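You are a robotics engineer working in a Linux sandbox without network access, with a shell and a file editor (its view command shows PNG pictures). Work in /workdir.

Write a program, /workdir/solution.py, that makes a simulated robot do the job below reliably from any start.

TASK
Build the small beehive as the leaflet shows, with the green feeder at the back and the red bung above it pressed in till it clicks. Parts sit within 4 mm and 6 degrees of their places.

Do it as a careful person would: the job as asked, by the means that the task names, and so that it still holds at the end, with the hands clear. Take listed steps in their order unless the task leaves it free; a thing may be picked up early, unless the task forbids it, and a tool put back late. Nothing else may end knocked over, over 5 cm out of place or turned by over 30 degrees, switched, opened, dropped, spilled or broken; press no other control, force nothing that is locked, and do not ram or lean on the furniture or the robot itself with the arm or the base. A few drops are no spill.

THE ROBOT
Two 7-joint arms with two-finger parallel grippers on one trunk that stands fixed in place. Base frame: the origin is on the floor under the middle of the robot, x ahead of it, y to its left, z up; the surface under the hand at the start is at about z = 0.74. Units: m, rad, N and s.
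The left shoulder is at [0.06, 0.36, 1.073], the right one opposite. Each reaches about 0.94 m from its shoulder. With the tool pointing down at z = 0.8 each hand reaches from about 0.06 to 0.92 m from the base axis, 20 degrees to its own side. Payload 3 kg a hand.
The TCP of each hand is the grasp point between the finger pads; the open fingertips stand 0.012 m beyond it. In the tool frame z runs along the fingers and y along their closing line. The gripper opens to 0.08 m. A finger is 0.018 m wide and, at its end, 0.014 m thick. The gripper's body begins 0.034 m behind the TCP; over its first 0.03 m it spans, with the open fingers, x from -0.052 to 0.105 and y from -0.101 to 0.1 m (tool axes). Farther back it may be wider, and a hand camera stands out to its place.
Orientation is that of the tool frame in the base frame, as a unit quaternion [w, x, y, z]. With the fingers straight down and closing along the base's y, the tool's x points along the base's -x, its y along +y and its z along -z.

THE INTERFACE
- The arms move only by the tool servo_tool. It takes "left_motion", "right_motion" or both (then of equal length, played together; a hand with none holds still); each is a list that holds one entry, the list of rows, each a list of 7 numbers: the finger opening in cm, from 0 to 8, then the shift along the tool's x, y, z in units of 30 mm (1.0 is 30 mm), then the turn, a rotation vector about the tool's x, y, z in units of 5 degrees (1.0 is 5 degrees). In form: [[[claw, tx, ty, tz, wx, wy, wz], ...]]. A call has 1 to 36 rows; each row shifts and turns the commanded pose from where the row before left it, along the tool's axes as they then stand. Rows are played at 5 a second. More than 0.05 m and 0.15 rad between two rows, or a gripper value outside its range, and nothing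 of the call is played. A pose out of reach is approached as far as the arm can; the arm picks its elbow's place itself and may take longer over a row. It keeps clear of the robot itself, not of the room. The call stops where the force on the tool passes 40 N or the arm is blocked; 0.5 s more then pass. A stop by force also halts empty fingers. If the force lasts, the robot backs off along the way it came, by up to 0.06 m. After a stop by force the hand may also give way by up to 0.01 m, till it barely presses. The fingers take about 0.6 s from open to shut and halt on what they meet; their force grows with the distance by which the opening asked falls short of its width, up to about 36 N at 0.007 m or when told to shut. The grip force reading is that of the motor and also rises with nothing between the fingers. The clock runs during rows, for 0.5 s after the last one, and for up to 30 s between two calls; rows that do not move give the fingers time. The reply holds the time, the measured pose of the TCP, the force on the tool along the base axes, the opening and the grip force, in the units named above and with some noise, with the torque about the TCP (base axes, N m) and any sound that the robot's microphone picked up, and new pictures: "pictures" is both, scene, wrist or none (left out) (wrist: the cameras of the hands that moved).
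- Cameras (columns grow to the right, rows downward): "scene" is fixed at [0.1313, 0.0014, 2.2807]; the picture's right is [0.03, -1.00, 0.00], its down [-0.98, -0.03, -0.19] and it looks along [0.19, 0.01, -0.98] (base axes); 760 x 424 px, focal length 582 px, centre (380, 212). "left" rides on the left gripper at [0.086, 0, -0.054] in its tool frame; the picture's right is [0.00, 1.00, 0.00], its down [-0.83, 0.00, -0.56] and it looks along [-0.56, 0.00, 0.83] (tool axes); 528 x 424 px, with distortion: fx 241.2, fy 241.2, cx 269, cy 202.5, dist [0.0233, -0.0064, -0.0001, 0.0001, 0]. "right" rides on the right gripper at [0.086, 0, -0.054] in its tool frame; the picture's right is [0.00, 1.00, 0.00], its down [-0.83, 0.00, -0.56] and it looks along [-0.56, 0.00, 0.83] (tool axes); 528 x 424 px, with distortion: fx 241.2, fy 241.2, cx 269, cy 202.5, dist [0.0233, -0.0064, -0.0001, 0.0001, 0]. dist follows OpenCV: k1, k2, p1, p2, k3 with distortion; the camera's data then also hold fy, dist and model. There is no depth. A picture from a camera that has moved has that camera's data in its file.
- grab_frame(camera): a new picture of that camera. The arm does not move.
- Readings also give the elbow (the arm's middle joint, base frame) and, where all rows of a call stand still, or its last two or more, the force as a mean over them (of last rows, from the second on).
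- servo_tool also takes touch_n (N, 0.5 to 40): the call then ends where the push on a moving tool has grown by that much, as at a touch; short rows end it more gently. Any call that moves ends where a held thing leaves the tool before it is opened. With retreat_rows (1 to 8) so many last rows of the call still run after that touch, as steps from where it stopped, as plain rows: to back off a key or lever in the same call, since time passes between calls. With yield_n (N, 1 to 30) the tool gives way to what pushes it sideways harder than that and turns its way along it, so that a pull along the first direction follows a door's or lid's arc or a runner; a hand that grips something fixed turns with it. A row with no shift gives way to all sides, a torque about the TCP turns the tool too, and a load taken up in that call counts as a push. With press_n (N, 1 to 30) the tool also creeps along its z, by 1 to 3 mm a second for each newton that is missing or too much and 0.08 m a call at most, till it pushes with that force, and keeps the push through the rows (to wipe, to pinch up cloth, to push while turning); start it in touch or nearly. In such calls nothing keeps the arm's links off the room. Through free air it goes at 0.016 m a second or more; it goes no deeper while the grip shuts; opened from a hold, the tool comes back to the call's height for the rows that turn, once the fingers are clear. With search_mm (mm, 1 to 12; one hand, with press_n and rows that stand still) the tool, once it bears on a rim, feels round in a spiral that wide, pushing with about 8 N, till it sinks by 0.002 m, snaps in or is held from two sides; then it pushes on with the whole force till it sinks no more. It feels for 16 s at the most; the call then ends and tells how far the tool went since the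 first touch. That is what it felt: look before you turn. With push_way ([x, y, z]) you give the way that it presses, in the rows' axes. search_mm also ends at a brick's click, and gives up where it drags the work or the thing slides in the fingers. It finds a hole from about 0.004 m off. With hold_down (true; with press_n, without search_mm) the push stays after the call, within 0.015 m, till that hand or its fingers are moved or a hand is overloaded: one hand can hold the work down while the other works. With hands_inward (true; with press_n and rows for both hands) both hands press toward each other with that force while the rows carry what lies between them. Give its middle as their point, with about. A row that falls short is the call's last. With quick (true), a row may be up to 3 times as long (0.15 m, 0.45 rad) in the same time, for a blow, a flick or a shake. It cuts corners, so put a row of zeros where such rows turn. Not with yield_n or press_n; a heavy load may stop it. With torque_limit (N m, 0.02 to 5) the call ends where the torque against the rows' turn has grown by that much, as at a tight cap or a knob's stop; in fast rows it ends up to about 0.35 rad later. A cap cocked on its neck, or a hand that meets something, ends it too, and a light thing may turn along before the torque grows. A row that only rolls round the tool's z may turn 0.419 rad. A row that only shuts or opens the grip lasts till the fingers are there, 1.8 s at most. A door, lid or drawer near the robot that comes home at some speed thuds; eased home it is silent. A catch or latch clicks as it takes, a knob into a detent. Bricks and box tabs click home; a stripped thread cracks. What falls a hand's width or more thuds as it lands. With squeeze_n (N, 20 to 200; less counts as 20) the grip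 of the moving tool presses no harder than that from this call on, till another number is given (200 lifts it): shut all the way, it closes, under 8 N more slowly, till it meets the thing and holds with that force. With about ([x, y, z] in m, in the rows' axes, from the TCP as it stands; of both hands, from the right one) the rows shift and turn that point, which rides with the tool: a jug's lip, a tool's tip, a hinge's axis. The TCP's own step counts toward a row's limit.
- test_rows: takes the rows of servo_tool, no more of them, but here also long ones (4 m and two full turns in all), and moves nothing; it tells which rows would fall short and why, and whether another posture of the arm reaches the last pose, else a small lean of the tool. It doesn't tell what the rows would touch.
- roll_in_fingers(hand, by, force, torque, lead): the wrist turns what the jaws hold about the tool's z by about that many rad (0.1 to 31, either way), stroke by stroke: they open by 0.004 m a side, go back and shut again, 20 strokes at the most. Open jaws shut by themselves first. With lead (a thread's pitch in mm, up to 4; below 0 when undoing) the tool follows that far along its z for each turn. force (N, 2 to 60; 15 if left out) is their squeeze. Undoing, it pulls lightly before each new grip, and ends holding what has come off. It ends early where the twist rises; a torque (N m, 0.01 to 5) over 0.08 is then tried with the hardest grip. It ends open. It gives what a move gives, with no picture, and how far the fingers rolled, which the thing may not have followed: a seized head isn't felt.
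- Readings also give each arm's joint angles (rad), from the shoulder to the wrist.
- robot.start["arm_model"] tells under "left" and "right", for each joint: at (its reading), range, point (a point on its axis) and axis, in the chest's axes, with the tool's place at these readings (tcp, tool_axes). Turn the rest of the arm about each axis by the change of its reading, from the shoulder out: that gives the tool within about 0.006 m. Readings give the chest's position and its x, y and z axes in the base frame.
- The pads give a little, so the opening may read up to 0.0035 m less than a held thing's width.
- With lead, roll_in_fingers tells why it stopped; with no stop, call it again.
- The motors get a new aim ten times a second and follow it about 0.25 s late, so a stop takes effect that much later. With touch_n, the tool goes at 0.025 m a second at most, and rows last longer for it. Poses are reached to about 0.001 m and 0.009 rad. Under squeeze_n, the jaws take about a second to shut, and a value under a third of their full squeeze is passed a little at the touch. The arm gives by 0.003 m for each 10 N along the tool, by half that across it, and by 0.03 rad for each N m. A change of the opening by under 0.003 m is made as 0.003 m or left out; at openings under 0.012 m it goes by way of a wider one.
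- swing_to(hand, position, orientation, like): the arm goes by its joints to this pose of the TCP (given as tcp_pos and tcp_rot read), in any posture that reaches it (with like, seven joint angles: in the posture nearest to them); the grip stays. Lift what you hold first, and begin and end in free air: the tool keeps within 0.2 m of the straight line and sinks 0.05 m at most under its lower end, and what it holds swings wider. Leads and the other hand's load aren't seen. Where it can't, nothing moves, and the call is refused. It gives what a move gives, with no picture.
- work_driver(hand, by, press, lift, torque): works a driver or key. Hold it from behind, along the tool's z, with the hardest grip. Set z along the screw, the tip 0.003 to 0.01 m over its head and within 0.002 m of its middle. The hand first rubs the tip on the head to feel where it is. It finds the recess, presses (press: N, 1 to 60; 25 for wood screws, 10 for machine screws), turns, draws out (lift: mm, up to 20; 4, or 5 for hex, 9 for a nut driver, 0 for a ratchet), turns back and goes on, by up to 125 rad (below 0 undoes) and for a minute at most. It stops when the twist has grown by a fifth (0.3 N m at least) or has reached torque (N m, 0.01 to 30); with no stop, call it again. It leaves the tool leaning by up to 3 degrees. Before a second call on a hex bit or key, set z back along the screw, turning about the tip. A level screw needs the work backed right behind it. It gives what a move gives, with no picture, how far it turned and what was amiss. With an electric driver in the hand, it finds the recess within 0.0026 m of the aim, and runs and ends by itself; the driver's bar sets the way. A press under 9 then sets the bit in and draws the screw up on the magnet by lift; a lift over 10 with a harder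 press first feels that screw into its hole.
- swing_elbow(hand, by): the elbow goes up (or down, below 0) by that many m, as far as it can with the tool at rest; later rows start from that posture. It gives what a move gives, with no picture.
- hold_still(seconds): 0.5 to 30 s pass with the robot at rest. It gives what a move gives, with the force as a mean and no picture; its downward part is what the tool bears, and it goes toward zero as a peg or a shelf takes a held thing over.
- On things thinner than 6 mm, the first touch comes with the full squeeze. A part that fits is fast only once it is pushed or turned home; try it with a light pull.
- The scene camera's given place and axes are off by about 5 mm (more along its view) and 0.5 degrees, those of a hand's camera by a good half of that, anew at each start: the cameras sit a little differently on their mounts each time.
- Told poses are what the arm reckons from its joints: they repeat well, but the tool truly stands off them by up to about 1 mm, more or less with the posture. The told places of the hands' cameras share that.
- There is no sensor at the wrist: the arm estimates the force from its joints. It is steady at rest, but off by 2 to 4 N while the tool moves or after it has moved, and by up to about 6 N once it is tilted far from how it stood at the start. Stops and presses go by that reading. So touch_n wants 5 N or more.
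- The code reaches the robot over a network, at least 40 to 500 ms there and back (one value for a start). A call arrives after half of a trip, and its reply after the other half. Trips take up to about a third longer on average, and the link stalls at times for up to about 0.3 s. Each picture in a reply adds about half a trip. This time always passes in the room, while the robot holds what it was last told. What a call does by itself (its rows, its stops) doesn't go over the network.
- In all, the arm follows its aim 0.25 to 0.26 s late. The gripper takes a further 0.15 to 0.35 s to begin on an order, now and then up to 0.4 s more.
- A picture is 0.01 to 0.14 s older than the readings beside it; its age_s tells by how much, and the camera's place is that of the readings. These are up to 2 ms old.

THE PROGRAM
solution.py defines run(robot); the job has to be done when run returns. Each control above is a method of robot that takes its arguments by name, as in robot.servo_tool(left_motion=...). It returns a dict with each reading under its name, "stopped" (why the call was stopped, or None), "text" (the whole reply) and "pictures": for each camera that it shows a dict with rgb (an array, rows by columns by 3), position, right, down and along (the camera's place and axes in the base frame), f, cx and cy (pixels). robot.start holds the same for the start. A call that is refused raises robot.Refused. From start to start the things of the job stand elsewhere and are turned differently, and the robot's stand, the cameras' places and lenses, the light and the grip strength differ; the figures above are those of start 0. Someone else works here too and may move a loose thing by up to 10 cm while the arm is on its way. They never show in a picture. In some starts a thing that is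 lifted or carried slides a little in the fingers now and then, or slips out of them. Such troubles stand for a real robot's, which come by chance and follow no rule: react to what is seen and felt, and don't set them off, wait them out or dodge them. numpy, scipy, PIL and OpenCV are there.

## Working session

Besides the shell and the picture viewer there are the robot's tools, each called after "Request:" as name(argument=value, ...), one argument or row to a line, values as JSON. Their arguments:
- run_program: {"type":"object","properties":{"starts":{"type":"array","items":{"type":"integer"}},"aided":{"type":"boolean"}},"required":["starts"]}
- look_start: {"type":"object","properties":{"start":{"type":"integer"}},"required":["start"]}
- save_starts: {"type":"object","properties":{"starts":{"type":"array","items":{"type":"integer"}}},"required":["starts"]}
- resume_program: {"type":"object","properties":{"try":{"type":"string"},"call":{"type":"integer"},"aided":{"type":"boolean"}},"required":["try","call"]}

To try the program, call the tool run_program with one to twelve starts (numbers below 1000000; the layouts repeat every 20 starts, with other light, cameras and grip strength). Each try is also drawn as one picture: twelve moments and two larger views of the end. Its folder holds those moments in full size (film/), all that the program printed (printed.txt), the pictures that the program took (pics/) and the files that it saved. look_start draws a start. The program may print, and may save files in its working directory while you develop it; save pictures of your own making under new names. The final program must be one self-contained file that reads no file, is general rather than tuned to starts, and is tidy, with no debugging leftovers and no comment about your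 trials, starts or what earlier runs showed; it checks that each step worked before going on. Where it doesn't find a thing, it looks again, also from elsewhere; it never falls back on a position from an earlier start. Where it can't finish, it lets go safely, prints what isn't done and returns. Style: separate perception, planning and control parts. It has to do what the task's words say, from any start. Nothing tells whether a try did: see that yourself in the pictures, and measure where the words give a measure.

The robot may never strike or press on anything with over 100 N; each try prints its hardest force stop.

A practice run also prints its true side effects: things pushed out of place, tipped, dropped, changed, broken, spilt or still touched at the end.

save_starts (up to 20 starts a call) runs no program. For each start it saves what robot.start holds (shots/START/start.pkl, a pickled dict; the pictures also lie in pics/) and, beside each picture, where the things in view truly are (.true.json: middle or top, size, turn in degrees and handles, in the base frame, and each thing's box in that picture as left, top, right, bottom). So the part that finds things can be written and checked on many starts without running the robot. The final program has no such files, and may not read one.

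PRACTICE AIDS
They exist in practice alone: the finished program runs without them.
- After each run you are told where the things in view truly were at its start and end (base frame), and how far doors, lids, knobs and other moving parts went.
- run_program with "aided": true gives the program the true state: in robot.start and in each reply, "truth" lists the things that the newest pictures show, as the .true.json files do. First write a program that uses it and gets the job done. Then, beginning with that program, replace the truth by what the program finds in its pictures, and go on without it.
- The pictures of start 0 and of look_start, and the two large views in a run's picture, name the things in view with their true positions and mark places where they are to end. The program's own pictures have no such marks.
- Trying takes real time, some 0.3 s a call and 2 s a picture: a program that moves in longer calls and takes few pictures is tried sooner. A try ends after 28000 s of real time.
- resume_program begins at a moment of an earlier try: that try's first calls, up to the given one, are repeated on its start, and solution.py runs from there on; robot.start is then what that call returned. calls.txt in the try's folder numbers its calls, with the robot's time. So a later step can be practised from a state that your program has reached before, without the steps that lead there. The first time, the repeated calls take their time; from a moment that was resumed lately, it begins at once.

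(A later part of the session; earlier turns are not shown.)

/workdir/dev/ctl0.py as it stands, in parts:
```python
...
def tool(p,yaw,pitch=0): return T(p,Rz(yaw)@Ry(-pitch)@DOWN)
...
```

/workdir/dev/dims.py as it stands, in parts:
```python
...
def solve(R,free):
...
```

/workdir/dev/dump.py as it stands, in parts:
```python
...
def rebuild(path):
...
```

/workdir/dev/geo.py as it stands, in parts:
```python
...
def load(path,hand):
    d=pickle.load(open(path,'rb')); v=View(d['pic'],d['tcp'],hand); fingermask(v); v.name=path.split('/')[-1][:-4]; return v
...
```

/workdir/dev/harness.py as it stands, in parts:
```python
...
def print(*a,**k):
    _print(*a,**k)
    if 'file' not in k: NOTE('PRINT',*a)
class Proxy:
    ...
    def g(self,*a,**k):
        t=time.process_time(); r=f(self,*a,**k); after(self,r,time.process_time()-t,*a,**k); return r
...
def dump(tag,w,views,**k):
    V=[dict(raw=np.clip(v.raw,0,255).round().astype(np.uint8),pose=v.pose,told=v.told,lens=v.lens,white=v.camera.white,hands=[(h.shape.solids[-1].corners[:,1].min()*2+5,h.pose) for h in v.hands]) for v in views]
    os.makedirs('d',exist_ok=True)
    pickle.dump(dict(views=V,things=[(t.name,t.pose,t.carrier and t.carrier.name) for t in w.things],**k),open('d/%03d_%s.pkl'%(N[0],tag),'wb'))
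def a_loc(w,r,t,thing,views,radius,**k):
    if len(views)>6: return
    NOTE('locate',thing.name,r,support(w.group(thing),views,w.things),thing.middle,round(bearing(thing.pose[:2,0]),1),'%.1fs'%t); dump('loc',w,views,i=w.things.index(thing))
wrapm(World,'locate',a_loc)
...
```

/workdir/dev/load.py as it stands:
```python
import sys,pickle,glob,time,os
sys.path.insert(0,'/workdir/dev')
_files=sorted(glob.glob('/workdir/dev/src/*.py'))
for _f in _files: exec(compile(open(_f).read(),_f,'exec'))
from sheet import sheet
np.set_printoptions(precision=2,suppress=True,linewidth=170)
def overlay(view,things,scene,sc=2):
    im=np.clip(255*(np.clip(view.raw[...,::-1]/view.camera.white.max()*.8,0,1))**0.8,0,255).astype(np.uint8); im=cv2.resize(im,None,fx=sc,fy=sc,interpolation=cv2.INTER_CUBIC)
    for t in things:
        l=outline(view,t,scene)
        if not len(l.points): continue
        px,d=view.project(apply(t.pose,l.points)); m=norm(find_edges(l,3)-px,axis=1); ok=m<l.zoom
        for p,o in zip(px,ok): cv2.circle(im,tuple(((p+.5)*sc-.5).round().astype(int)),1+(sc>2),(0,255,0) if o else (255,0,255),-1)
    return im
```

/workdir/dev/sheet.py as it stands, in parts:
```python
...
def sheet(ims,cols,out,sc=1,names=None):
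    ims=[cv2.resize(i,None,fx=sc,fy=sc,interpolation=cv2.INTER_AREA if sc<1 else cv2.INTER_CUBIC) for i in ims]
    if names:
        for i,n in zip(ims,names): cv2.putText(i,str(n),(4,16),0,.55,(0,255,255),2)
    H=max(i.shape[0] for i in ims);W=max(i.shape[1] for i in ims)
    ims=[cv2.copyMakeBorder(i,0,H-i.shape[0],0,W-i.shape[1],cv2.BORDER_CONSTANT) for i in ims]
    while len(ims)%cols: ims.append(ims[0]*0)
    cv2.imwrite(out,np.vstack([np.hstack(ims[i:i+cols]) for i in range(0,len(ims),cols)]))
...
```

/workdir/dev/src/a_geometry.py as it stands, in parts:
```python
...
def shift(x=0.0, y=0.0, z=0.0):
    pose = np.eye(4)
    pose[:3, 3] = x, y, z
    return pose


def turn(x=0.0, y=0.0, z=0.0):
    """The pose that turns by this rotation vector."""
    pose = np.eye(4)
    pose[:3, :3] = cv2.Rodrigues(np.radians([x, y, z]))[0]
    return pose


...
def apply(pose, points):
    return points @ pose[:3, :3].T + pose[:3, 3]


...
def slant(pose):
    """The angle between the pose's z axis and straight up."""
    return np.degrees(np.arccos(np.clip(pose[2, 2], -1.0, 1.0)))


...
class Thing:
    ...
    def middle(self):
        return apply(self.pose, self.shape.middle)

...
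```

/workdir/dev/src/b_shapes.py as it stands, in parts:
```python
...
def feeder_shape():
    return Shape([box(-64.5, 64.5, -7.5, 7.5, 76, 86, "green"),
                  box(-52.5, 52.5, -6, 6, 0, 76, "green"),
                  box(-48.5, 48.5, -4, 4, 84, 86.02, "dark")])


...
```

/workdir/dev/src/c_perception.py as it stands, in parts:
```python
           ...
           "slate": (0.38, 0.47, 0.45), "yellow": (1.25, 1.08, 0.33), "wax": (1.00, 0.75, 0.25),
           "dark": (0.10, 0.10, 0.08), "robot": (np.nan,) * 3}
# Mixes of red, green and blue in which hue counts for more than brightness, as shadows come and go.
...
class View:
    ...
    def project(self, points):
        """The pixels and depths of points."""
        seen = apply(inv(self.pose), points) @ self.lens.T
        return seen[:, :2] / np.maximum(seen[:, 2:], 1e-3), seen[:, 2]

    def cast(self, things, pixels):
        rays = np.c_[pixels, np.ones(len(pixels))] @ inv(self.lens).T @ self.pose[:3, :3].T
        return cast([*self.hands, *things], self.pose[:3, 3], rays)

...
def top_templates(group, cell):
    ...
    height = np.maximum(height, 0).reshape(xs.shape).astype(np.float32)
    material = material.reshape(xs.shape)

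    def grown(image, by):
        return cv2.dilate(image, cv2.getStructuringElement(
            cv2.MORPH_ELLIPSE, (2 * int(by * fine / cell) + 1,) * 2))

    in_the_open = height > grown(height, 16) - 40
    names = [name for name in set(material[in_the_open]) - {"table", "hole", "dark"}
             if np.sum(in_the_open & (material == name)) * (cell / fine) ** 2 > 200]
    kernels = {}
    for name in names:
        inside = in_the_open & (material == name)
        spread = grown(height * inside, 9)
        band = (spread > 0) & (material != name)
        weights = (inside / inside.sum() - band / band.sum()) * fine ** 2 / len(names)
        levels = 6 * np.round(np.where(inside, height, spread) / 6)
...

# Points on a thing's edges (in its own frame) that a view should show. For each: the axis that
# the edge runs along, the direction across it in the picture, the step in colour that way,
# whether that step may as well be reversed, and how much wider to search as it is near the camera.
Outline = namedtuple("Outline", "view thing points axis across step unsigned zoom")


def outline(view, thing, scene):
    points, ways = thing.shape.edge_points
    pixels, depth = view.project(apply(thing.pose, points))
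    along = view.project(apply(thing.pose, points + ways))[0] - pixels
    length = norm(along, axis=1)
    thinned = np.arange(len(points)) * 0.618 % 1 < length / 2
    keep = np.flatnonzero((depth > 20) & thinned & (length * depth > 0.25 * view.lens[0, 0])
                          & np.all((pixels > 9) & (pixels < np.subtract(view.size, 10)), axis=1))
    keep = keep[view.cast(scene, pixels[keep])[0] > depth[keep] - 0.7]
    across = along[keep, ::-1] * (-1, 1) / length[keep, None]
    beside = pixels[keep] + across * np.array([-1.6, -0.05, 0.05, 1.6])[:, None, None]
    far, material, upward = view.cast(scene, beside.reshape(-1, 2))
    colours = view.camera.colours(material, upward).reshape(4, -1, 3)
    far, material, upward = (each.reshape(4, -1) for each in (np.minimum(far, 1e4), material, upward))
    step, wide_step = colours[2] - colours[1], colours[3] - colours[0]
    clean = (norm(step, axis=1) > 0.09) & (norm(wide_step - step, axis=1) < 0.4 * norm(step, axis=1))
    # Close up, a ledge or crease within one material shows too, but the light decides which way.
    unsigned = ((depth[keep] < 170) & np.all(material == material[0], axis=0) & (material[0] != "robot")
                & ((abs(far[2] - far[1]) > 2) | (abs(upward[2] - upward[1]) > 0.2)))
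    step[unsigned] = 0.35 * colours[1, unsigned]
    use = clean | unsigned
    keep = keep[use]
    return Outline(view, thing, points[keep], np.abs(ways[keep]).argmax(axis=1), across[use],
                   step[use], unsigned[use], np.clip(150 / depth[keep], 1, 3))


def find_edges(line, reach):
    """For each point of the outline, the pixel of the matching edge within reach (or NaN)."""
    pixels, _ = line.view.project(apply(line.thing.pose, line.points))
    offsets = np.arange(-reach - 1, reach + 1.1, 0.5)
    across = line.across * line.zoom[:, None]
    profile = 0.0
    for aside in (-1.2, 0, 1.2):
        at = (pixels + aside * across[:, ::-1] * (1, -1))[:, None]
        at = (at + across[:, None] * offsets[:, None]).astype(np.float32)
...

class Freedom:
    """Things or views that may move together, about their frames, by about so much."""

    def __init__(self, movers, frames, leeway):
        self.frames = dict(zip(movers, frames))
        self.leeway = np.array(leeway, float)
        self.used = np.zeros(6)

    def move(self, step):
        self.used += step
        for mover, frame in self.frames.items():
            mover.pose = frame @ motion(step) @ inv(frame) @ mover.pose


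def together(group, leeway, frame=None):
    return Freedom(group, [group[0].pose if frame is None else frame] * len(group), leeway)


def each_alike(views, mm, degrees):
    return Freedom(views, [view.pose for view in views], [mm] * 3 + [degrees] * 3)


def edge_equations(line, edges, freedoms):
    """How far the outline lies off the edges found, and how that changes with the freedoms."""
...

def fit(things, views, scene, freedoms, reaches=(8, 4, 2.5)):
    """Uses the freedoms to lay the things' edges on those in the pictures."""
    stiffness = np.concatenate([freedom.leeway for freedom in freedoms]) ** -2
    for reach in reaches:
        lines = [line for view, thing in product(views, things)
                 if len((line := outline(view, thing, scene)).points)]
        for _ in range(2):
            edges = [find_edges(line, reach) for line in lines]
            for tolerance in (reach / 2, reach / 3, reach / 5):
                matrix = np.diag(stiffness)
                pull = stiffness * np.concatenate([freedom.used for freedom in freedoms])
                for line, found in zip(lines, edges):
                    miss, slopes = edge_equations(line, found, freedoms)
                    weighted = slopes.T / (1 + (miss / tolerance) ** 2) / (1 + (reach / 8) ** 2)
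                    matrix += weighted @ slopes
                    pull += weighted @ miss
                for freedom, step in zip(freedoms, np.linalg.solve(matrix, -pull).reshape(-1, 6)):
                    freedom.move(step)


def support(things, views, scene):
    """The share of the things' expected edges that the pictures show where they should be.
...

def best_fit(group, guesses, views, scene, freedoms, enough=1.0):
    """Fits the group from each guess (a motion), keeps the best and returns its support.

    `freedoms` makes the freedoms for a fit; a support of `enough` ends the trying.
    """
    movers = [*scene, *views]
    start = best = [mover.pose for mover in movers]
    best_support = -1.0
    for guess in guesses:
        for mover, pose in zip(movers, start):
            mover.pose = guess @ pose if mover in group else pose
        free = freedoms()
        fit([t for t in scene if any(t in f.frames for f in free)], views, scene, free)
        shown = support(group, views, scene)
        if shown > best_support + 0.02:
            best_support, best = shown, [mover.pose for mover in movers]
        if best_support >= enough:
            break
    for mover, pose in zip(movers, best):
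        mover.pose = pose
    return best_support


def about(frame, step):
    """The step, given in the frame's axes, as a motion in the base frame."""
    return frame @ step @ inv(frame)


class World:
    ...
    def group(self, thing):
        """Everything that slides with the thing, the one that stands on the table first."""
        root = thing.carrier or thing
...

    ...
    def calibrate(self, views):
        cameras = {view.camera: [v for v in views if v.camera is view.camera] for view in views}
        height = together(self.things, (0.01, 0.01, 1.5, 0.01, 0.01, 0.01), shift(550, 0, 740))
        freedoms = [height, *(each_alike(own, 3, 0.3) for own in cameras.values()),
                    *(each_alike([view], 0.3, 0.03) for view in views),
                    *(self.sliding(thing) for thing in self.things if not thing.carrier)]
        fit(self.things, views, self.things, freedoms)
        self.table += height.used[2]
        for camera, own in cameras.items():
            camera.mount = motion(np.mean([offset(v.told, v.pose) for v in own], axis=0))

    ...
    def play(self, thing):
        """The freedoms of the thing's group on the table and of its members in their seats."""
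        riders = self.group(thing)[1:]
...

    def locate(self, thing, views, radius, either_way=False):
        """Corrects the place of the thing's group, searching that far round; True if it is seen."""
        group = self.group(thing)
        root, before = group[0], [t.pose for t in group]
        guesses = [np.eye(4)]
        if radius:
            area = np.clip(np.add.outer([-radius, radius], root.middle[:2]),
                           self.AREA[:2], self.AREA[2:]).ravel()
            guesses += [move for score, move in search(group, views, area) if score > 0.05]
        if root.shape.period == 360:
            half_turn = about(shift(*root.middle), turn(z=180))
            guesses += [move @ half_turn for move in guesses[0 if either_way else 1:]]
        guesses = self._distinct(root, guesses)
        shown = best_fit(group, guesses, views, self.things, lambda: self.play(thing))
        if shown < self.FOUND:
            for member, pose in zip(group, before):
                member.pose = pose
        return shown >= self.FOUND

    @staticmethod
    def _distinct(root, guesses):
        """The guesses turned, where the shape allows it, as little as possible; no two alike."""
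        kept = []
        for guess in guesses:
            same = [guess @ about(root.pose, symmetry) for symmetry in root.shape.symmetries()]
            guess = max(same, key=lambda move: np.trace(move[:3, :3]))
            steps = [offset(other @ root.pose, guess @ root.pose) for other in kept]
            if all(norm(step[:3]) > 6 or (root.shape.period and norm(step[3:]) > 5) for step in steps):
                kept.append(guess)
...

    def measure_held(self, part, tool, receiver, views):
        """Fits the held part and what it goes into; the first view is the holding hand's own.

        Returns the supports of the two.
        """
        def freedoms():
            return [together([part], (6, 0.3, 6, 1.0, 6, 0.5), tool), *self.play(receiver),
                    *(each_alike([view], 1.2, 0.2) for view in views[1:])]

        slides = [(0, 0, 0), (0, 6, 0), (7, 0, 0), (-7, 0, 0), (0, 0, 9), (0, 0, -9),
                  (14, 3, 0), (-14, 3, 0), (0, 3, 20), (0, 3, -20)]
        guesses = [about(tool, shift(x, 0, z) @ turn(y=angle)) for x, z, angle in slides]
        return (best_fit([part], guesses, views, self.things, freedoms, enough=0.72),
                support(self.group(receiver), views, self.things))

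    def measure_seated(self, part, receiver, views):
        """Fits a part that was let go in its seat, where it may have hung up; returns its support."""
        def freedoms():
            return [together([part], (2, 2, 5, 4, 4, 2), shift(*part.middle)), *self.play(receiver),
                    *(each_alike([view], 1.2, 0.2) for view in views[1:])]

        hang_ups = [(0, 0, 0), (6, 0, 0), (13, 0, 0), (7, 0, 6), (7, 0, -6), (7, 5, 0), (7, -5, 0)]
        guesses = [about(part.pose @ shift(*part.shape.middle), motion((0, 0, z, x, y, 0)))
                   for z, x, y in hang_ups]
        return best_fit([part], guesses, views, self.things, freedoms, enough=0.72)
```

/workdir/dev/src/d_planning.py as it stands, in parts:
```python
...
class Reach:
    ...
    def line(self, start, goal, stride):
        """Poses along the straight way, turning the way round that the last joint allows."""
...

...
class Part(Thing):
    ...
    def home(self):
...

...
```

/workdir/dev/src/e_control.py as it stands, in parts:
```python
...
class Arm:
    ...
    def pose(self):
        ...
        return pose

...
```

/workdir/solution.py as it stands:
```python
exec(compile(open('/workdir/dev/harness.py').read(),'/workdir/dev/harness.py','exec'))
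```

```bash
cd /workdir; python - <<'EOF'
p='dev/src/c_perception.py'; s=open(p).read()
a=s.index('# Points on a thing\'s edges'); b=s.index('class Freedom')
s=s[:a]+'''# Points on a thing's edges (in its own frame) that a view should show. For each: the axis that
# the edge runs along, the direction across it in the picture, the steps in colour and in tint that
# way, whether it is near the camera, and how much wider to search for that.
Outline = namedtuple("Outline", "view thing points axis across step tint_step near zoom")


def tint(colours):
    """Hue and its strength, whatever the brightness."""
    return colours[..., :2] / np.maximum(colours[..., 2:], 0.02)


def outline(view, thing, scene):
    points, ways = thing.shape.edge_points
    pixels, depth = view.project(apply(thing.pose, points))
    along = view.project(apply(thing.pose, points + ways))[0] - pixels
    length = norm(along, axis=1)
    thinned = np.arange(len(points)) * 0.618 % 1 < length / 2
    keep = np.flatnonzero((depth > 20) & thinned & (length * depth > 0.25 * view.lens[0, 0])
                          & np.all((pixels > 9) & (pixels < np.subtract(view.size, 10)), axis=1))
    keep = keep[view.cast(scene, pixels[keep])[0] > depth[keep] - 0.7]
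    across = along[keep, ::-1] * (-1, 1) / length[keep, None]
    beside = pixels[keep] + across * np.array([-1.6, -0.05, 0.05, 1.6])[:, None, None]
    far, material, upward = view.cast(scene, beside.reshape(-1, 2))
    colours = view.camera.colours(material, upward).reshape(4, -1, 3)
    far, material, upward = (each.reshape(4, -1) for each in (np.minimum(far, 1e4), material, upward))
    step, wide_step = colours[2] - colours[1], colours[3] - colours[0]
    contrast = norm(step, axis=1)
    relief = (abs(far[2] - far[1]) > 2) | (abs(upward[2] - upward[1]) > 0.2)
    near = depth[keep] < 170
    use = np.where(near, (relief | (contrast > 0.09)) & np.isfinite(contrast)
                   & (material[0] == material[1]) & (material[2] == material[3]),
                   (contrast > 0.09) & (norm(wide_step - step, axis=1) < 0.4 * contrast))
    return Outline(view, thing, *(each[use] for each in (
        points[keep], np.abs(ways[keep]).argmax(axis=1), across, step,
        tint(colours[2]) - tint(colours[1]), near, np.clip(150 / depth[keep], 1, 3))))


def find_edges(line, reach):
    """For each point of the outline, the pixel of the matching edge within reach (or NaN).

    From afar an edge must show the expected step in colour. Close up, the hand's shadow
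    decides which side is the brighter, so there only the tint must not step the wrong way.
    """
    pixels, _ = line.view.project(apply(line.thing.pose, line.points))
    offsets = np.arange(-reach - 1, reach + 1.1, 0.5)
    across = line.across * line.zoom[:, None]
    profile = 0.0
    for aside in (-1.2, 0, 1.2):
        at = (pixels + aside * across[:, ::-1] * (1, -1))[:, None]
        at = (at + across[:, None] * offsets[:, None]).astype(np.float32)
        profile = profile + cv2.remap(line.view.opponent, at, None, cv2.INTER_CUBIC,
                                      borderMode=cv2.BORDER_REPLICATE) / 3
    slope, near = profile[:, 2:] - profile[:, :-2], line.near[:, None]
    size = np.where(near, 0.15, norm(line.step, axis=1, keepdims=True))
    rise = np.where(near, norm(slope, axis=2), np.einsum("ijk,ik->ij", slope, line.step) / size)
    before, here, after = rise[:, :-2], rise[:, 1:-1], rise[:, 2:]
    tinted = np.einsum("ijk,ik->ij", tint(profile[:, 4:]) - tint(profile[:, :-4]), line.tint_step)
    agreement = np.where(near, tinted >= 0.1 * np.sum(line.tint_step ** 2, axis=1)[:, None] - 1e-3,
                         here / (norm(slope[:, 1:-1], axis=2) + 1e-9))
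    peak = (here >= before) & (here > after) & (here > 0.006 + 0.045 * size) & (agreement > 0.5)
    offsets = offsets[2:-2]
    merit = (peak * np.sqrt(np.clip(here / size, 0, 0.3)) * agreement ** 2
             * np.exp(-(offsets / reach) ** 2))
    chosen = np.arange(len(pixels)), merit.argmax(axis=1)
    bend = np.minimum(before[chosen] - 2 * here[chosen] + after[chosen], -1e-9)
    distance = offsets[chosen[1]] + 0.25 * (before[chosen] - after[chosen]) / bend
    return pixels + across * np.where(merit[chosen] > 0, distance, np.nan)[:, None]


'''+s[b:]
a=s.index('    def measure_held'); b=s.index('    def measure_seated')
s=s[:a]+'''    def measure_held(self, part, tool, receiver, views):
        """Fits the held part and what it goes into; the first view is the holding hand's own.

        Returns the supports of the two.
        """
        def in_hand():
            return [together([part], (6, 0.3, 6, 1.0, 6, 0.5), tool)]

        slides = [(x, z, 0) for z in (0, 7) for x in (0, 2, -2, 4, -4, 6.5, -6.5, 9, -9)]
        slides += [(0, 2, angle) for angle in (6, -6, 13, -13)]
        guesses = [about(tool, shift(x, 0, z) @ turn(y=angle)) for x, z, angle in slides]
        best_fit([part], guesses, views, [part], in_hand)
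        hive = self.group(receiver)
        fit([part, *hive], views, self.things,
            [*in_hand(), *self.play(receiver), *(each_alike([view], 1.2, 0.2) for view in views[1:])],
            reaches=(5, 2.5, 2.5))
        return support([part], views, self.things), support(hive, views, self.things)

'''+s[b:]
open(p,'w').write(s)
EOF
cat > dev/t_held.py <<'EOF'
"""refit held dumps starting from the true in-hand pose perturbed; compare with truth"""
import sys; _a=sys.argv[1:]; __name__='x'
exec(open('/workdir/dev/dump.py').read())
M={'floor':'hive floor','body':'hive body','feeder':'frame feeder','bung':'feed bung','roof':'hive roof'}
np.set_printoptions(precision=1)
for run in _a:
    H={h[0]:h for h in pickle.load(open(run+'/hist.pkl','rb'))}; seen={}
    for f in sorted(glob.glob(run+'/d/*_held.pkl')):
        n=int(os.path.basename(f)[:3]); w,V,t,d=rebuild(f)
        if t.pose[2,3]-t.home[2,3]<t.handling.entry*(0.22 if t.handling is FRAME else 1): continue
        seen[t.name]=seen.get(t.name,0)+1
        if seen[t.name]>(9 if 'comb' in t.name else 3): continue
        T=[x for k in (n-1,n) for x in H[k][2].get('truth',[]) if x['name']==M.get(t.name,t.name)]
        if not T: continue
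        c=min((np.array(x['centre'])*1000 for x in T),key=lambda c:norm(c-t.middle)); e0=(t.middle-c)@d['tool'][:3,:3]; t0=time.time()
        r=w.measure_held(t,d['tool'],t.receiver,V)
        print(run[-7:],n,t.name[:8],'z%.0f'%(t.pose[2,3]-t.home[2,3]),np.array(r)*100,'old',e0,'new',(t.middle-c)@d['tool'][:3,:3],'tilt %.1f/%d'%(slant(t.pose),min(T,key=lambda x:norm(np.array(x['centre'])*1000-c)).get('tilt',0)),'%.1fs'%(time.time()-t0))
EOF
export OMP_NUM_THREADS=1; python dev/t_held.py runs/014_start0 runs/014_start2 > /tmp/a.txt & python dev/t_held.py runs/014_start7 runs/014_start6 > /tmp/b.txt; wait; cat /tmp/a.txt /tmp/b.txt
```

```text
_start0 49 entrance z43 [83.9 79.9] old [-0.1  0.5  0.2] new [-0.1  0.5 -0.1] tilt 0.5/0 0.9s
_start0 75 body z27 [84.6 68.9] old [-1.1  0.3  0.4] new [-1.2  0.3  0.4] tilt 0.3/0 3.5s
_start0 102 feeder z111 [53.4 67.4] old [-1.   1.4  0.1] new [-1.   1.5  0.7] tilt 1.1/0 1.4s
_start0 127 comb fra z128 [51.1 70.2] old [ -7.7  -0.6 -11.5] new [ -5.7  -1.5 -15.6] tilt 10.5/0 1.4s
_start0 130 comb fra z105 [58.5 69.4] old [ 0.2 -0.6 -2.7] new [2.8 0.3 0.5] tilt 14.1/15 1.4s
_start0 133 comb fra z107 [59.8 69.9] old [3.6 0.1 0.7] new [9.4 0.6 2.5] tilt 6.1/4 1.5s
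_start0 136 comb fra z115 [50.7 72.4] old [2.8 0.  0.8] new [ 9.4  0.4 -2.3] tilt 4.7/2 1.5s
_start0 144 comb fra z115 [45.8 71.6] old [2.6 0.3 1.2] new [ 8.2  0.6 -1. ] tilt 3.2/1 1.5s
_start0 170 comb fra z131 [49.7 70.1] old [ -6.9  -1.3 -11.3] new [ -3.5  -2.2 -17.1] tilt 11.3/1 1.6s
_start0 173 comb fra z104 [79.6 70.1] old [ 0.6  0.7 -0.1] new [-0.3  0.8 -0.3] tilt 13.9/14 1.7s
_start0 176 comb fra z114 [54.2 68.7] old [2.8 1.1 0.9] new [ 7.9  1.3 -1.8] tilt 4.5/0 1.7s
_start0 184 comb fra z115 [55.5 72.1] old [-2.   0.5 -0.7] new [ 9.2  1.4 -2.6] tilt 4.2/1 1.6s
_start0 352 crown bo z23 [75.8 65.4] old [ 1.2  1.4 -0.4] new [ 0.1  1.4 -0.4] tilt 0.8/1 1.8s
_start0 360 crown bo z24 [74.6 65.3] old [1.  0.6 0. ] new [-0.1  0.5  0. ] tilt 0.3/0 1.9s
_start2 50 entrance z44 [83.4 81.4] old [-0.5  0.7 -0.4] new [-0.7  0.7 -0.7] tilt 0.9/1 1.0s
_start2 58 entrance z43 [79.1 81.6] old [ 2.8 -0.1 -0.1] new [-0.8 -0.1 -0.3] tilt 1.0/1 0.9s
_start7 49 entrance z42 [81.  80.1] old [-0.3  0.2 -0.4] new [-0.4  0.4  0.2] tilt 0.4/0 0.9s
_start7 75 body z28 [83.7 65.8] old [-0.5  0.6 -0.6] new [-0.4  0.6 -0.6] tilt 0.5/0 3.6s
_start7 102 feeder z111 [50.  70.5] old [-0.6  0.   0.9] new [-0.5 -0.4  1.1] tilt 1.3/0 1.4s
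_start7 127 comb fra z111 [49.2 70.9] old [2.3 0.6 0.2] new [5.2 1.6 1.2] tilt 1.3/0 1.5s
_start7 135 comb fra z111 [51.3 69.6] old [3.1 1.  1.3] new [2.5 0.9 1.6] tilt 0.6/1 1.5s
_start7 143 comb fra z113 [70.4 71.2] old [2.  0.9 1. ] new [-0.8  0.4  0.2] tilt 0.7/0 1.5s
_start7 151 comb fra z112 [51.7 71.7] old [2.2 0.7 1. ] new [0.1 0.1 0.8] tilt 2.4/1 1.5s
_start7 177 comb fra z115 [41.8 72.3] old [2.2 0.7 1.2] new [14.   1.3 -3.1] tilt 2.5/0 1.6s
_start7 185 comb fra z113 [68.2 71.3] old [2.6 0.7 1.3] new [-0.5  0.2  0.5] tilt 0.9/1 1.7s
_start7 193 comb fra z113 [66.1 71.1] old [ 2.4 -0.   1.5] new [-0.6 -0.2  0.3] tilt 0.9/1 1.7s
_start7 201 comb fra z110 [42.6 70.3] old [5.9 0.6 2.4] new [16.6  0.1  2. ] tilt 3.3/1 1.7s
_start7 209 comb fra z113 [58.7 71.1] old [3.2 0.3 1.2] new [2.8 0.4 1.3] tilt 1.7/2 1.6s
_start6 48 entrance z41 [72.2 88.5] old [ 1.8 -0.3  0.1] new [ 2.5 -0.2  1.1] tilt 2.7/0 0.9s
_start6 56 entrance z43 [70. 89.] old [1.3 0.  0.2] new [1.5 0.1 0.6] tilt 0.8/1 0.9s
_start6 64 entrance z44 [69.6 87.4] old [1.6 0.3 0.8] new [0.3 0.3 0.3] tilt 1.6/1 0.9s
_start6 130 body z20 [81.7 63.9] old [-1.1  1.6 -0.8] new [-1.1  1.7 -0.9] tilt 3.2/3 3.4s
_start6 133 body z27 [85.2 71.2] old [-0.5  0.7 -0.5] new [-0.5  0.7 -0.5] tilt 0.4/0 3.5s
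_start6 160 feeder z112 [58.8 73.2] old [-1.1  0.   0.3] new [-1.1  0.1  0.7] tilt 0.9/0 1.5s
_start6 185 comb fra z113 [81.2 76.1] old [-0.5 -0.5  0.2] new [-0.7 -0.7  0.3] tilt 0.8/0 1.6s
_start6 193 comb fra z109 [79.2 77.6] old [-1.8 -0.8  0. ] new [-1.1 -0.6  0.3] tilt 0.6/1 1.6s
_start6 201 comb fra z111 [80.  78.3] old [-0.9 -0.1  0. ] new [-1.2 -0.  -0. ] tilt 0.9/1 1.6s
_start6 227 comb fra z112 [79.2 77.9] old [-0.5 -1.  -0.3] new [-0.3 -0.8 -0.4] tilt 0.8/0 1.7s
_start6 253 comb fra z113 [78.6 75.5] old [ 1.4 -0.9  1.1] new [-1.7 -1.   0.2] tilt 0.9/1 1.8s
_start6 261 comb fra z113 [78.4 76.9] old [2.1 0.1 1.5] new [-0.9 -0.   0.5] tilt 0.8/1 1.6s
_start6 269 comb fra z113 [83.2 77.4] old [ 2.2 -0.1  0.8] new [-1.  -0.4 -0. ] tilt 0.8/1 1.6s
_start6 277 comb fra z110 [79.9 78.2] old [ 2.  -0.5  1.4] new [-0.8 -0.5  0.4] tilt 0.9/1 1.8s
_start6 303 comb fra z112 [64.8 80.5] old [-0.3 -0.7 -0.2] new [ 1.  -0.2 -1.4] tilt 1.8/0 1.8s
```

```bash
cd /workdir; cat > /tmp/t.py <<'EOF'
import sys; sys.argv=['x']; __name__='x'
exec(open('/workdir/dev/dump.py').read())
ims=[];im2=[]
for f in ('runs/014_start0/d/127_held.pkl','runs/014_start0/d/176_held.pkl','runs/014_start7/d/177_held.pkl','runs/014_start7/d/102_held.pkl'):
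    w,V,t,d=rebuild(f); tool=d['tool']; g=inv(tool)@t.pose; s=np.sign(g[0,0]); g=np.diag([s,-s,-1,1.]); g[:3,3]=0,0,85; t.pose=tool@g
    for x in (-1.5,0,1.5):
        t.pose=tool@shift(x)@g
        fit([t],V,[t],[together([t],(6,.3,6,1,6,.5),tool)],reaches=(4,2.5))
        top=inv(tool)@t.pose@shift(z=86)
        print(x,top[:3,3],top[2,:2]*57.3,round(support([t],V[:1],[t]),2),round(support([t],V[1:],[t]),2))
        if x==0:
            ims.append(overlay(V[0],[t],[t],4)[250:950,850:1300]); px=V[1].project(t.middle[None])[0][0].astype(int)*6
            im2.append(overlay(V[1],[t],[t],6)[px[1]-350:px[1]+350,px[0]-225:px[0]+225])
sheet(ims+im2,4,'/workdir/v/a.png',0.75)
EOF
python /tmp/t.py
```

```text
-1.5 [ 2.02 -0.09 -4.1 ] [ 2.95 -0.77] 0.28 0.31
0 [ 3.08 -0.05 -3.8 ] [ 2.8  -0.89] 0.32 0.33
1.5 [ 2.95 -0.07 -3.82] [ 2.59 -0.83] 0.32 0.33
-1.5 [ 2.37 -0.06 -3.6 ] [2.92 0.1 ] 0.35 0.47
0 [ 2.5  -0.05 -3.65] [3.03 0.09] 0.35 0.45
1.5 [ 2.43 -0.06 -3.66] [3.01 0.04] 0.36 0.47
-1.5 [-0.43  0.34 -1.59] [-1.9   1.08] 0.29 0.35
0 [-0.34  0.34 -1.65] [-2.    1.15] 0.29 0.35
1.5 [ 1.93  0.56 -0.95] [-1.49  1.75] 0.29 0.36
-1.5 [-1.17 -0.06 -0.06] [0.4  0.34] 0.48 0.42
0 [-1.15  0.12 -0.21] [ 0.43 -0.89] 0.45 0.46
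1.5 [2.24 0.4  0.31] [-0.72 -0.27] 0.37 0.5
```

View /workdir/v/a.png

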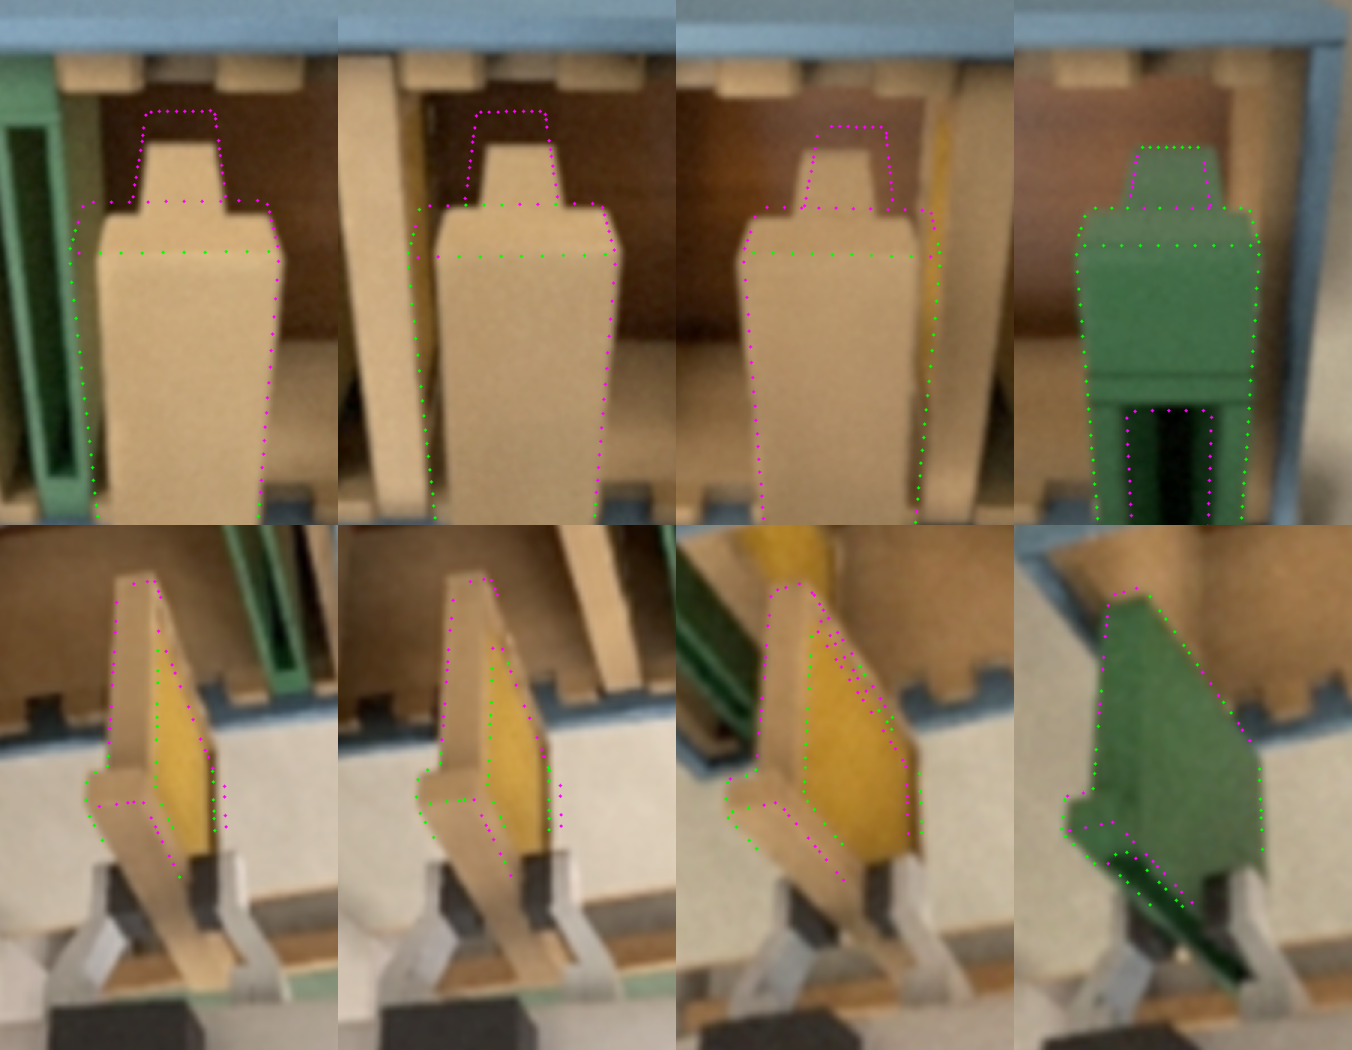

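```bash
cd /workdir; python - <<'EOF'
p='dev/src/c_perception.py'; s=open(p).read()
a=s.index('def fit('); b=s.index('def best_fit(')
s=s[:a]+'''def outlines(things, views, scene):
    lines = (outline(view, thing, scene) for view, thing in product(views, things))
    return [line for line in lines if len(line.points)]


def align(lines, freedoms, reach):
    """Uses the freedoms to lay the outlines on the edges within reach of them."""
    stiffness = np.concatenate([freedom.leeway for freedom in freedoms]) ** -2
    for _ in range(2):
        edges = [find_edges(line, reach) for line in lines]
        for tolerance in (reach / 2, reach / 3, reach / 5):
            matrix = np.diag(stiffness)
            pull = stiffness * np.concatenate([freedom.used for freedom in freedoms])
            for line, found in zip(lines, edges):
                miss, slopes = edge_equations(line, found, freedoms)
                weighted = slopes.T / (1 + (miss / tolerance) ** 2) / (1 + (reach / 8) ** 2)
                matrix += weighted @ slopes
                pull += weighted @ miss
            for freedom, step in zip(freedoms, np.linalg.solve(matrix, -pull).reshape(-1, 6)):
                freedom.move(step)


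def fit(scene, views, freedoms, reaches=(8, 4, 2.5)):
    """Aligns all things of the scene that have a freedom, from coarse to fine."""
    things = [thing for thing in scene if any(thing in freedom.frames for freedom in freedoms)]
    for reach in reaches:
        align(outlines(things, views, scene), freedoms, reach)


def support(lines):
    """The share of the outlines that the pictures show where they should be.

    Short edges count for more than their length, so that a slide along the long ones shows.
    """
    shown, expected = 0.0, 1.5
    for line in lines:
        pixels, _ = line.view.project(apply(line.thing.pose, line.points))
        miss = norm(find_edges(line, 3) - pixels, axis=1)
        weights = np.bincount(line.axis)[line.axis] ** -0.5
        shown += weights[miss < line.zoom].sum()
        expected += weights.sum()
    return shown / expected


'''+s[b:]
a=s.index('def best_fit('); b=s.index('def about(')
s=s[:a]+'''def best_guess(group, guesses, movers, refine, enough=1.0):
    """Refines the group from each guess (a motion) and leaves the movers as the best one did.

    `refine` returns the support that it reached; one of `enough` ends the trying.
    """
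    start = best = [mover.pose for mover in movers]
    best_support = -1.0
    for guess in guesses:
        for mover, pose in zip(movers, start):
            mover.pose = guess @ pose if mover in group else pose
        shown = refine()
        if shown > best_support + 0.02:
            best_support, best = shown, [mover.pose for mover in movers]
        if best_support >= enough:
            break
    for mover, pose in zip(movers, best):
        mover.pose = pose
    return best_support


'''+s[b:]
s=s.replace('fit(self.things, views, self.things, freedoms)','fit(self.things, views, freedoms)')
s=s.replace('''        shown = best_fit(group, guesses, views, self.things, lambda: self.play(thing))
''','''        shown = self._best_fit(group, guesses, views, lambda: self.play(thing))
''')
s=s.replace('''    @staticmethod
    def _distinct''','''    def support(self, things, views):
        return support(outlines(things, views, self.things))

    def _best_fit(self, group, guesses, views, freedoms, enough=1.0):
        def refine():
            fit(self.things, views, freedoms())
            return self.support(group, views)

        return best_guess(group, guesses, [*self.things, *views], refine, enough)

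    @staticmethod
    def _distinct''')
a=s.index('        def in_hand():'); b=s.index('    def measure_seated')
s=s[:a]+'''        def in_hand():
            return together([part], (6, 0.3, 6, 1.0, 6, 0.5), tool)

        def refine():
            freedom = in_hand()
            for reach in (4, 2.5):
                align(lines, [freedom], reach)
            return support(lines)

        slides = [*product((0, 2, -2, 4, -4, 7, -7), (0, 4, 8), [0]),
                  *product((0, 3, -3), (0, 5), (4, -4, 9, -9))]
        guesses = [about(tool, shift(x, 0, z) @ turn(y=angle)) for x, z, angle in slides]
        lines = outlines([part], views, self.things)
        best_guess([part], guesses, [part], refine)
        fit(self.things, views,
            [in_hand(), *self.play(receiver), *(each_alike([view], 1.2, 0.2) for view in views[1:])],
            reaches=(4, 2.5, 2.5))
        return self.support([part], views), self.support(self.group(receiver), views)

'''+s[b:]
s=s.replace("return best_fit([part], guesses, views, self.things, freedoms, enough=0.72)","return self._best_fit([part], guesses, views, freedoms, enough=0.72)")
open(p,'w').write(s)
p='dev/harness.py'; s=open(p).read()
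s=s.replace("support(w.group(thing),views,w.things)","w.support(w.group(thing),views)")
open(p,'w').write(s)
p='dev/t_held.py'; s=open(p).read()
s=s.replace("t0=time.time()\n","t0=time.time()\n        if t.handling is FRAME: g=inv(d['tool'])@t.pose; s=np.sign(g[0,0]); g=np.diag([s,-s,-1,1.]); g[:3,3]=0,0,85; t.pose=d['tool']@g\n")
s=s.replace("if seen[t.name]>(9","if t.name in ('body',) or seen[t.name]>(9")
open(p,'w').write(s)
EOF
export OMP_NUM_THREADS=1; python dev/t_held.py runs/014_start0 runs/014_start2 runs/014_start5 > /tmp/a.txt & python dev/t_held.py runs/014_start7 runs/014_start6 > /tmp/b.txt; wait; cat /tmp/a.txt /tmp/b.txt | sed 's/old \[[^]]*\]//; s/_start//'
```

```text
0 49 entrance z43 [82.9 79.8]  new [-0.1  0.5 -0. ] tilt 0.5/0 0.5s
0 102 feeder z111 [51.8 66.8]  new [-1.   1.4  0.6] tilt 1.1/0 1.0s
0 127 comb fra z112 [72.2 69.4]  new [-0.4  0.7  0.3] tilt 0.3/0 1.0s
0 130 comb fra z104 [70.6 69.5]  new [-0.1  0.4  0.7] tilt 14.6/15 1.0s
0 133 comb fra z109 [77.3 69.6]  new [-0.5  0.5  0.1] tilt 4.4/4 1.0s
0 136 comb fra z113 [77.6 68.4]  new [-0.7  0.1  0.3] tilt 1.6/2 1.0s
0 144 comb fra z113 [75.  70.8]  new [-0.5  0.2  0.6] tilt 1.3/1 1.0s
0 170 comb fra z113 [74. 69.]  new [-0.5 -0.1  0.2] tilt 0.6/1 1.1s
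0 173 comb fra z104 [81.2 70. ]  new [-0.6  0.8 -0.4] tilt 13.6/14 1.1s
0 176 comb fra z112 [80.4 67. ]  new [-1.2  1.   0.2] tilt 0.1/0 1.1s
0 184 comb fra z112 [78.9 70.1]  new [-0.5  1.  -0.3] tilt 0.8/1 1.1s
0 352 crown bo z23 [75.9 64.5]  new [ 0.1  1.3 -0.4] tilt 0.7/1 1.1s
0 360 crown bo z24 [74.4 66.3]  new [-0.   0.4  0. ] tilt 0.4/0 1.1s
2 50 entrance z44 [83.4 81.5]  new [-0.7  0.7 -0.8] tilt 0.9/1 0.5s
2 58 entrance z43 [79.1 81.6]  new [-0.8 -0.1 -0.2] tilt 0.9/1 0.5s
5 48 entrance z43 [81.8 79.6]  new [-0.7 -0.1 -0.5] tilt 0.4/0 0.5s
5 101 feeder z111 [58.2 73.2]  new [-1.1 -1.1  0.3] tilt 1.6/0 0.9s
5 126 comb fra z113 [75.8 76.2]  new [-0.8 -0.5 -0.9] tilt 0.9/1 0.9s
5 152 comb fra z112 [68.1 76.4]  new [-0.5 -0.6 -0.4] tilt 0.6/1 1.0s
5 178 comb fra z112 [72.2 75. ]  new [-0.3 -0.5 -0.7] tilt 0.7/1 1.0s
5 204 comb fra z106 [72.6 78.6]  new [-0.4 -0.  -0.6] tilt 0.2/0 1.1s
7 49 entrance z42 [81.  80.1]  new [-0.4  0.4  0.1] tilt 0.4/0 0.5s
7 102 feeder z111 [51.4 70.7]  new [-0.5 -0.7  0.7] tilt 1.2/0 1.0s
7 127 comb fra z113 [66.1 70.7]  new [-0.6 -0.2 -0.6] tilt 0.7/0 1.0s
7 135 comb fra z113 [67.5 69.8]  new [-0.2  0.1  0.4] tilt 0.9/1 1.0s
7 143 comb fra z113 [70.  71.5]  new [-0.8  0.3  0.1] tilt 0.6/0 1.0s
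7 151 comb fra z113 [69.7 69.5]  new [-0.7  0.2  0. ] tilt 0.6/1 1.1s
7 177 comb fra z112 [67.2 71.4]  new [-0.9  0.1  0.4] tilt 0.4/0 1.1s
7 185 comb fra z113 [68.7 71.1]  new [-0.6 -0.   0.4] tilt 1.0/1 1.1s
7 193 comb fra z113 [67.  70.8]  new [-0.7 -0.5  0.3] tilt 1.0/1 1.1s
7 201 comb fra z112 [67.5 71.8]  new [-0.3 -0.4 -0.5] tilt 0.8/1 1.1s
7 209 comb fra z114 [71.2 71. ]  new [-0.2 -0.4  0.4] tilt 1.9/2 1.1s
6 48 entrance z42 [73.6 88.7]  new [-0.1 -0.3 -0.2] tilt 0.4/0 0.5s
6 56 entrance z44 [75.1 88.5]  new [-0.4  0.  -0.2] tilt 0.9/1 0.5s
6 64 entrance z44 [69.6 87.4]  new [0.3 0.3 0.4] tilt 1.5/1 0.4s
6 160 feeder z112 [57.6 73.2]  new [-1.1  0.1  0.7] tilt 0.6/0 0.8s
6 185 comb fra z113 [80.5 76.1]  new [-0.7 -0.7  0.3] tilt 0.8/0 0.9s
6 193 comb fra z109 [78.4 78. ]  new [-1.1 -0.6  0.2] tilt 0.6/1 0.9s
6 201 comb fra z111 [80.  78.3]  new [-1.2 -0.1 -0. ] tilt 1.0/1 0.9s
6 227 comb fra z112 [78.8 78. ]  new [-0.3 -0.8 -0.3] tilt 0.7/0 0.9s
6 253 comb fra z113 [79.2 75.9]  new [-1.7 -1.1  0.2] tilt 0.9/1 1.0s
6 261 comb fra z113 [78.7 76.8]  new [-0.9 -0.1  0.4] tilt 0.8/1 1.0s
6 269 comb fra z113 [82.6 77.2]  new [-1.  -0.5 -0. ] tilt 0.8/1 1.0s
6 277 comb fra z110 [79.9 78.5]  new [-0.8 -0.6  0.3] tilt 1.0/1 1.0s
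6 303 comb fra z111 [77. 81.]  new [-0.9 -0.2  0.1] tilt 0.6/0 1.0s
```

```bash
cd /workdir; python - <<'EOF'
p='dev/src/b_shapes.py'; s=open(p).read()
s=s.replace('box(-52.5, 52.5, -6, 6, 0, 76, "green")','box(-52.5, 52.5, -7.5, 7.5, 0, 76, "green")').replace('box(-48.5, 48.5, -4, 4, 84, 86.02, "dark")','box(-49.3, 49.3, -4.4, 4.4, 84, 86.02, "trough")')
open(p,'w').write(s)
p='dev/src/c_perception.py'; s=open(p).read()
s=s.replace('"dark": (0.10, 0.10, 0.08), ','"trough": (0.06, 0.11, 0.075), "dark": (0.10, 0.10, 0.08), ').replace('{"table", "hole", "dark"}','{"table", "hole", "trough", "dark"}')
open(p,'w').write(s)
EOF
cat > dev/resid.py <<'EOF'
"""mean residual (mm, outward positive along the local normal axis) per model edge in close views"""
import sys; _a=sys.argv[1:]; __name__='x'
exec(open('/workdir/dev/dump.py').read())
import collections
S=collections.defaultdict(list)
for f in _a:
    w,V,t,d=rebuild(f)
    if 'held' in f:
        if t.handling is FRAME:
            if t.pose[2,3]-t.home[2,3]<15: continue
            g=inv(d['tool'])@t.pose; s=np.sign(g[0,0]); g=np.diag([s,-s,-1,1.]); g[:3,3]=0,0,85; t.pose=d['tool']@g
        w.measure_held(t,d['tool'],t.receiver,V); G=[t,*w.group(t.receiver)]
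    else:
        G=w.group(t); fit(w.things,V,w.play(t),(4,2.5))
    for l in outlines(G,V[:1],w.things):
        P=apply(l.thing.pose,l.points); px,dep=l.view.project(P); m=np.sum((find_edges(l,3)-px)*l.across,axis=1)
        for i in np.flatnonzero(dep<170):
            p=l.points[i]; ax=l.axis[i]
            k=1-ax if ax<2 else 0
            e=np.zeros(3); e[k]=np.sign(p[k]) or 1
            g=(l.view.project(apply(l.thing.pose,p+e)[None])[0][0]-px[i])@l.across[i]
            if abs(g)<.8 or ax==2: continue
            kk=abs(p[k]) if not (l.thing.name=='body' and k==1 and abs(p[1])<86) else abs((p[1]+17)%34-17)
            S[l.thing.name,'xy'[k],round(kk,1),round(p[2],1)].append(m[i]/g)
for k in sorted(S):
    v=np.array(S[k]); ok=np.isfinite(v)
    if len(v)>int(os.environ.get('N',120)): print(k,len(v),'found %.2f med %.2f iqr %.2f'%(ok.mean(),np.nanmedian(v),np.subtract(*np.nanpercentile(v,[75,25]))))
EOF
export OMP_NUM_THREADS=1; python dev/resid.py $(ls runs/014_start[0567]/d/*held.pkl | awk 'NR%3==0') runs/014_start[0567]/d/0{48,49,52,53,101,102}_held.pkl 2>&1 | tail -3;  python dev/resid.py $(ls runs/014_start[0567]/d/*held.pkl | awk 'NR%3==0') $(ls runs/014_start[012567]/d/{048,049,050,101,102,105,106,160,164}_held.pkl 2>/dev/null) | sed "s/[(),']//g; s/np.float64//g"
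```

```text
            ~~~~~~~^^^
  File "<string>", line 4, in rebuild
FileNotFoundError: [Errno 2] No such file or directory: 'runs/014_start[0567]/d/0101_held.pkl'
body x 57.5 0.0 128 found 0.62 med 0.04 iqr 0.12
body x 57.5 93.3 999 found 0.95 med -0.09 iqr 0.28
body x 57.5 104.3 296 found 0.85 med -0.06 iqr 0.19
body x 57.5 105.3 1904 found 0.91 med -0.14 iqr 0.14
body x 65.5 105.3 331 found 1.00 med 0.30 iqr 0.37
body x 65.5 111.8 4554 found 0.99 med 0.03 iqr 0.19
body x 66.9 113.3 4650 found 1.00 med -0.92 iqr 1.12
body x 71.5 0.0 1662 found 0.99 med 0.02 iqr 0.13
body x 71.5 113.3 4640 found 0.78 med 0.10 iqr 0.17
body y 8.0 93.3 495 found 0.85 med -0.01 iqr 0.58
body y 8.0 103.3 1420 found 0.98 med -0.02 iqr 0.42
body y 10.0 105.3 1746 found 0.93 med 0.02 iqr 0.26
body y 87.0 0.0 122 found 0.93 med -0.03 iqr 0.07
body y 87.0 105.3 2015 found 0.99 med -0.12 iqr 0.14
body y 95.0 105.3 2160 found 0.98 med 0.07 iqr 0.25
body y 95.0 111.8 2296 found 1.00 med -0.08 iqr 0.16
body y 96.4 113.3 2493 found 0.82 med 0.05 iqr 0.17
body y 101.0 113.3 2757 found 0.98 med 0.00 iqr 0.14
comb frame x 52.5 0.0 160 found 1.00 med -0.01 iqr 0.06
comb frame x 64.5 76.0 352 found 0.85 med -0.07 iqr 0.20
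comb frame x 64.5 86.0 439 found 0.99 med 0.07 iqr 0.22
comb frame y 7.5 76.0 1319 found 0.93 med -0.27 iqr 0.37
comb frame y 7.5 86.0 5577 found 0.92 med -0.00 iqr 0.15
crown board x 64.7 5.6 139 found 1.00 med 0.01 iqr 0.04
entrance block y 7.0 15.4 756 found 0.97 med -0.00 iqr 0.06
feeder x 49.3 86.0 217 found 0.97 med -0.06 iqr 0.44
feeder x 64.5 86.0 180 found 0.98 med 0.01 iqr 0.14
feeder y 4.4 86.0 1905 found 0.99 med 0.05 iqr 0.29
feeder y 7.5 86.0 2289 found 0.89 med 0.02 iqr 0.22
floor x 57.5 28.0 429 found 0.90 med -0.23 iqr 0.36
floor x 57.5 44.0 1424 found 0.99 med -0.02 iqr 0.16
floor x 71.5 28.0 770 found 0.99 med -0.03 iqr 0.35
floor x 71.5 44.0 892 found 0.92 med 0.10 iqr 0.16
floor x 72.5 52.0 548 found 1.00 med -0.14 iqr 1.17
floor x 75.5 55.0 792 found 1.00 med 0.04 iqr 0.11
floor x 80.0 14.0 765 found 0.95 med -0.05 iqr 0.25
floor x 80.0 28.0 798 found 1.00 med 0.06 iqr 0.41
floor x 80.2 28.0 286 found 1.00 med 0.08 iqr 0.89
floor x 80.2 55.0 367 found 0.99 med -0.02 iqr 0.13
floor y 75.2 55.0 130 found 0.89 med -0.23 iqr 0.39
floor y 102.0 52.0 136 found 1.00 med -0.04 iqr 0.11
floor y 105.0 55.0 190 found 0.95 med -0.00 iqr 0.12
floor y 109.7 55.0 215 found 0.82 med 0.41 iqr 0.15
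floor y 144.6 28.0 963 found 1.00 med -0.04 iqr 0.10
```

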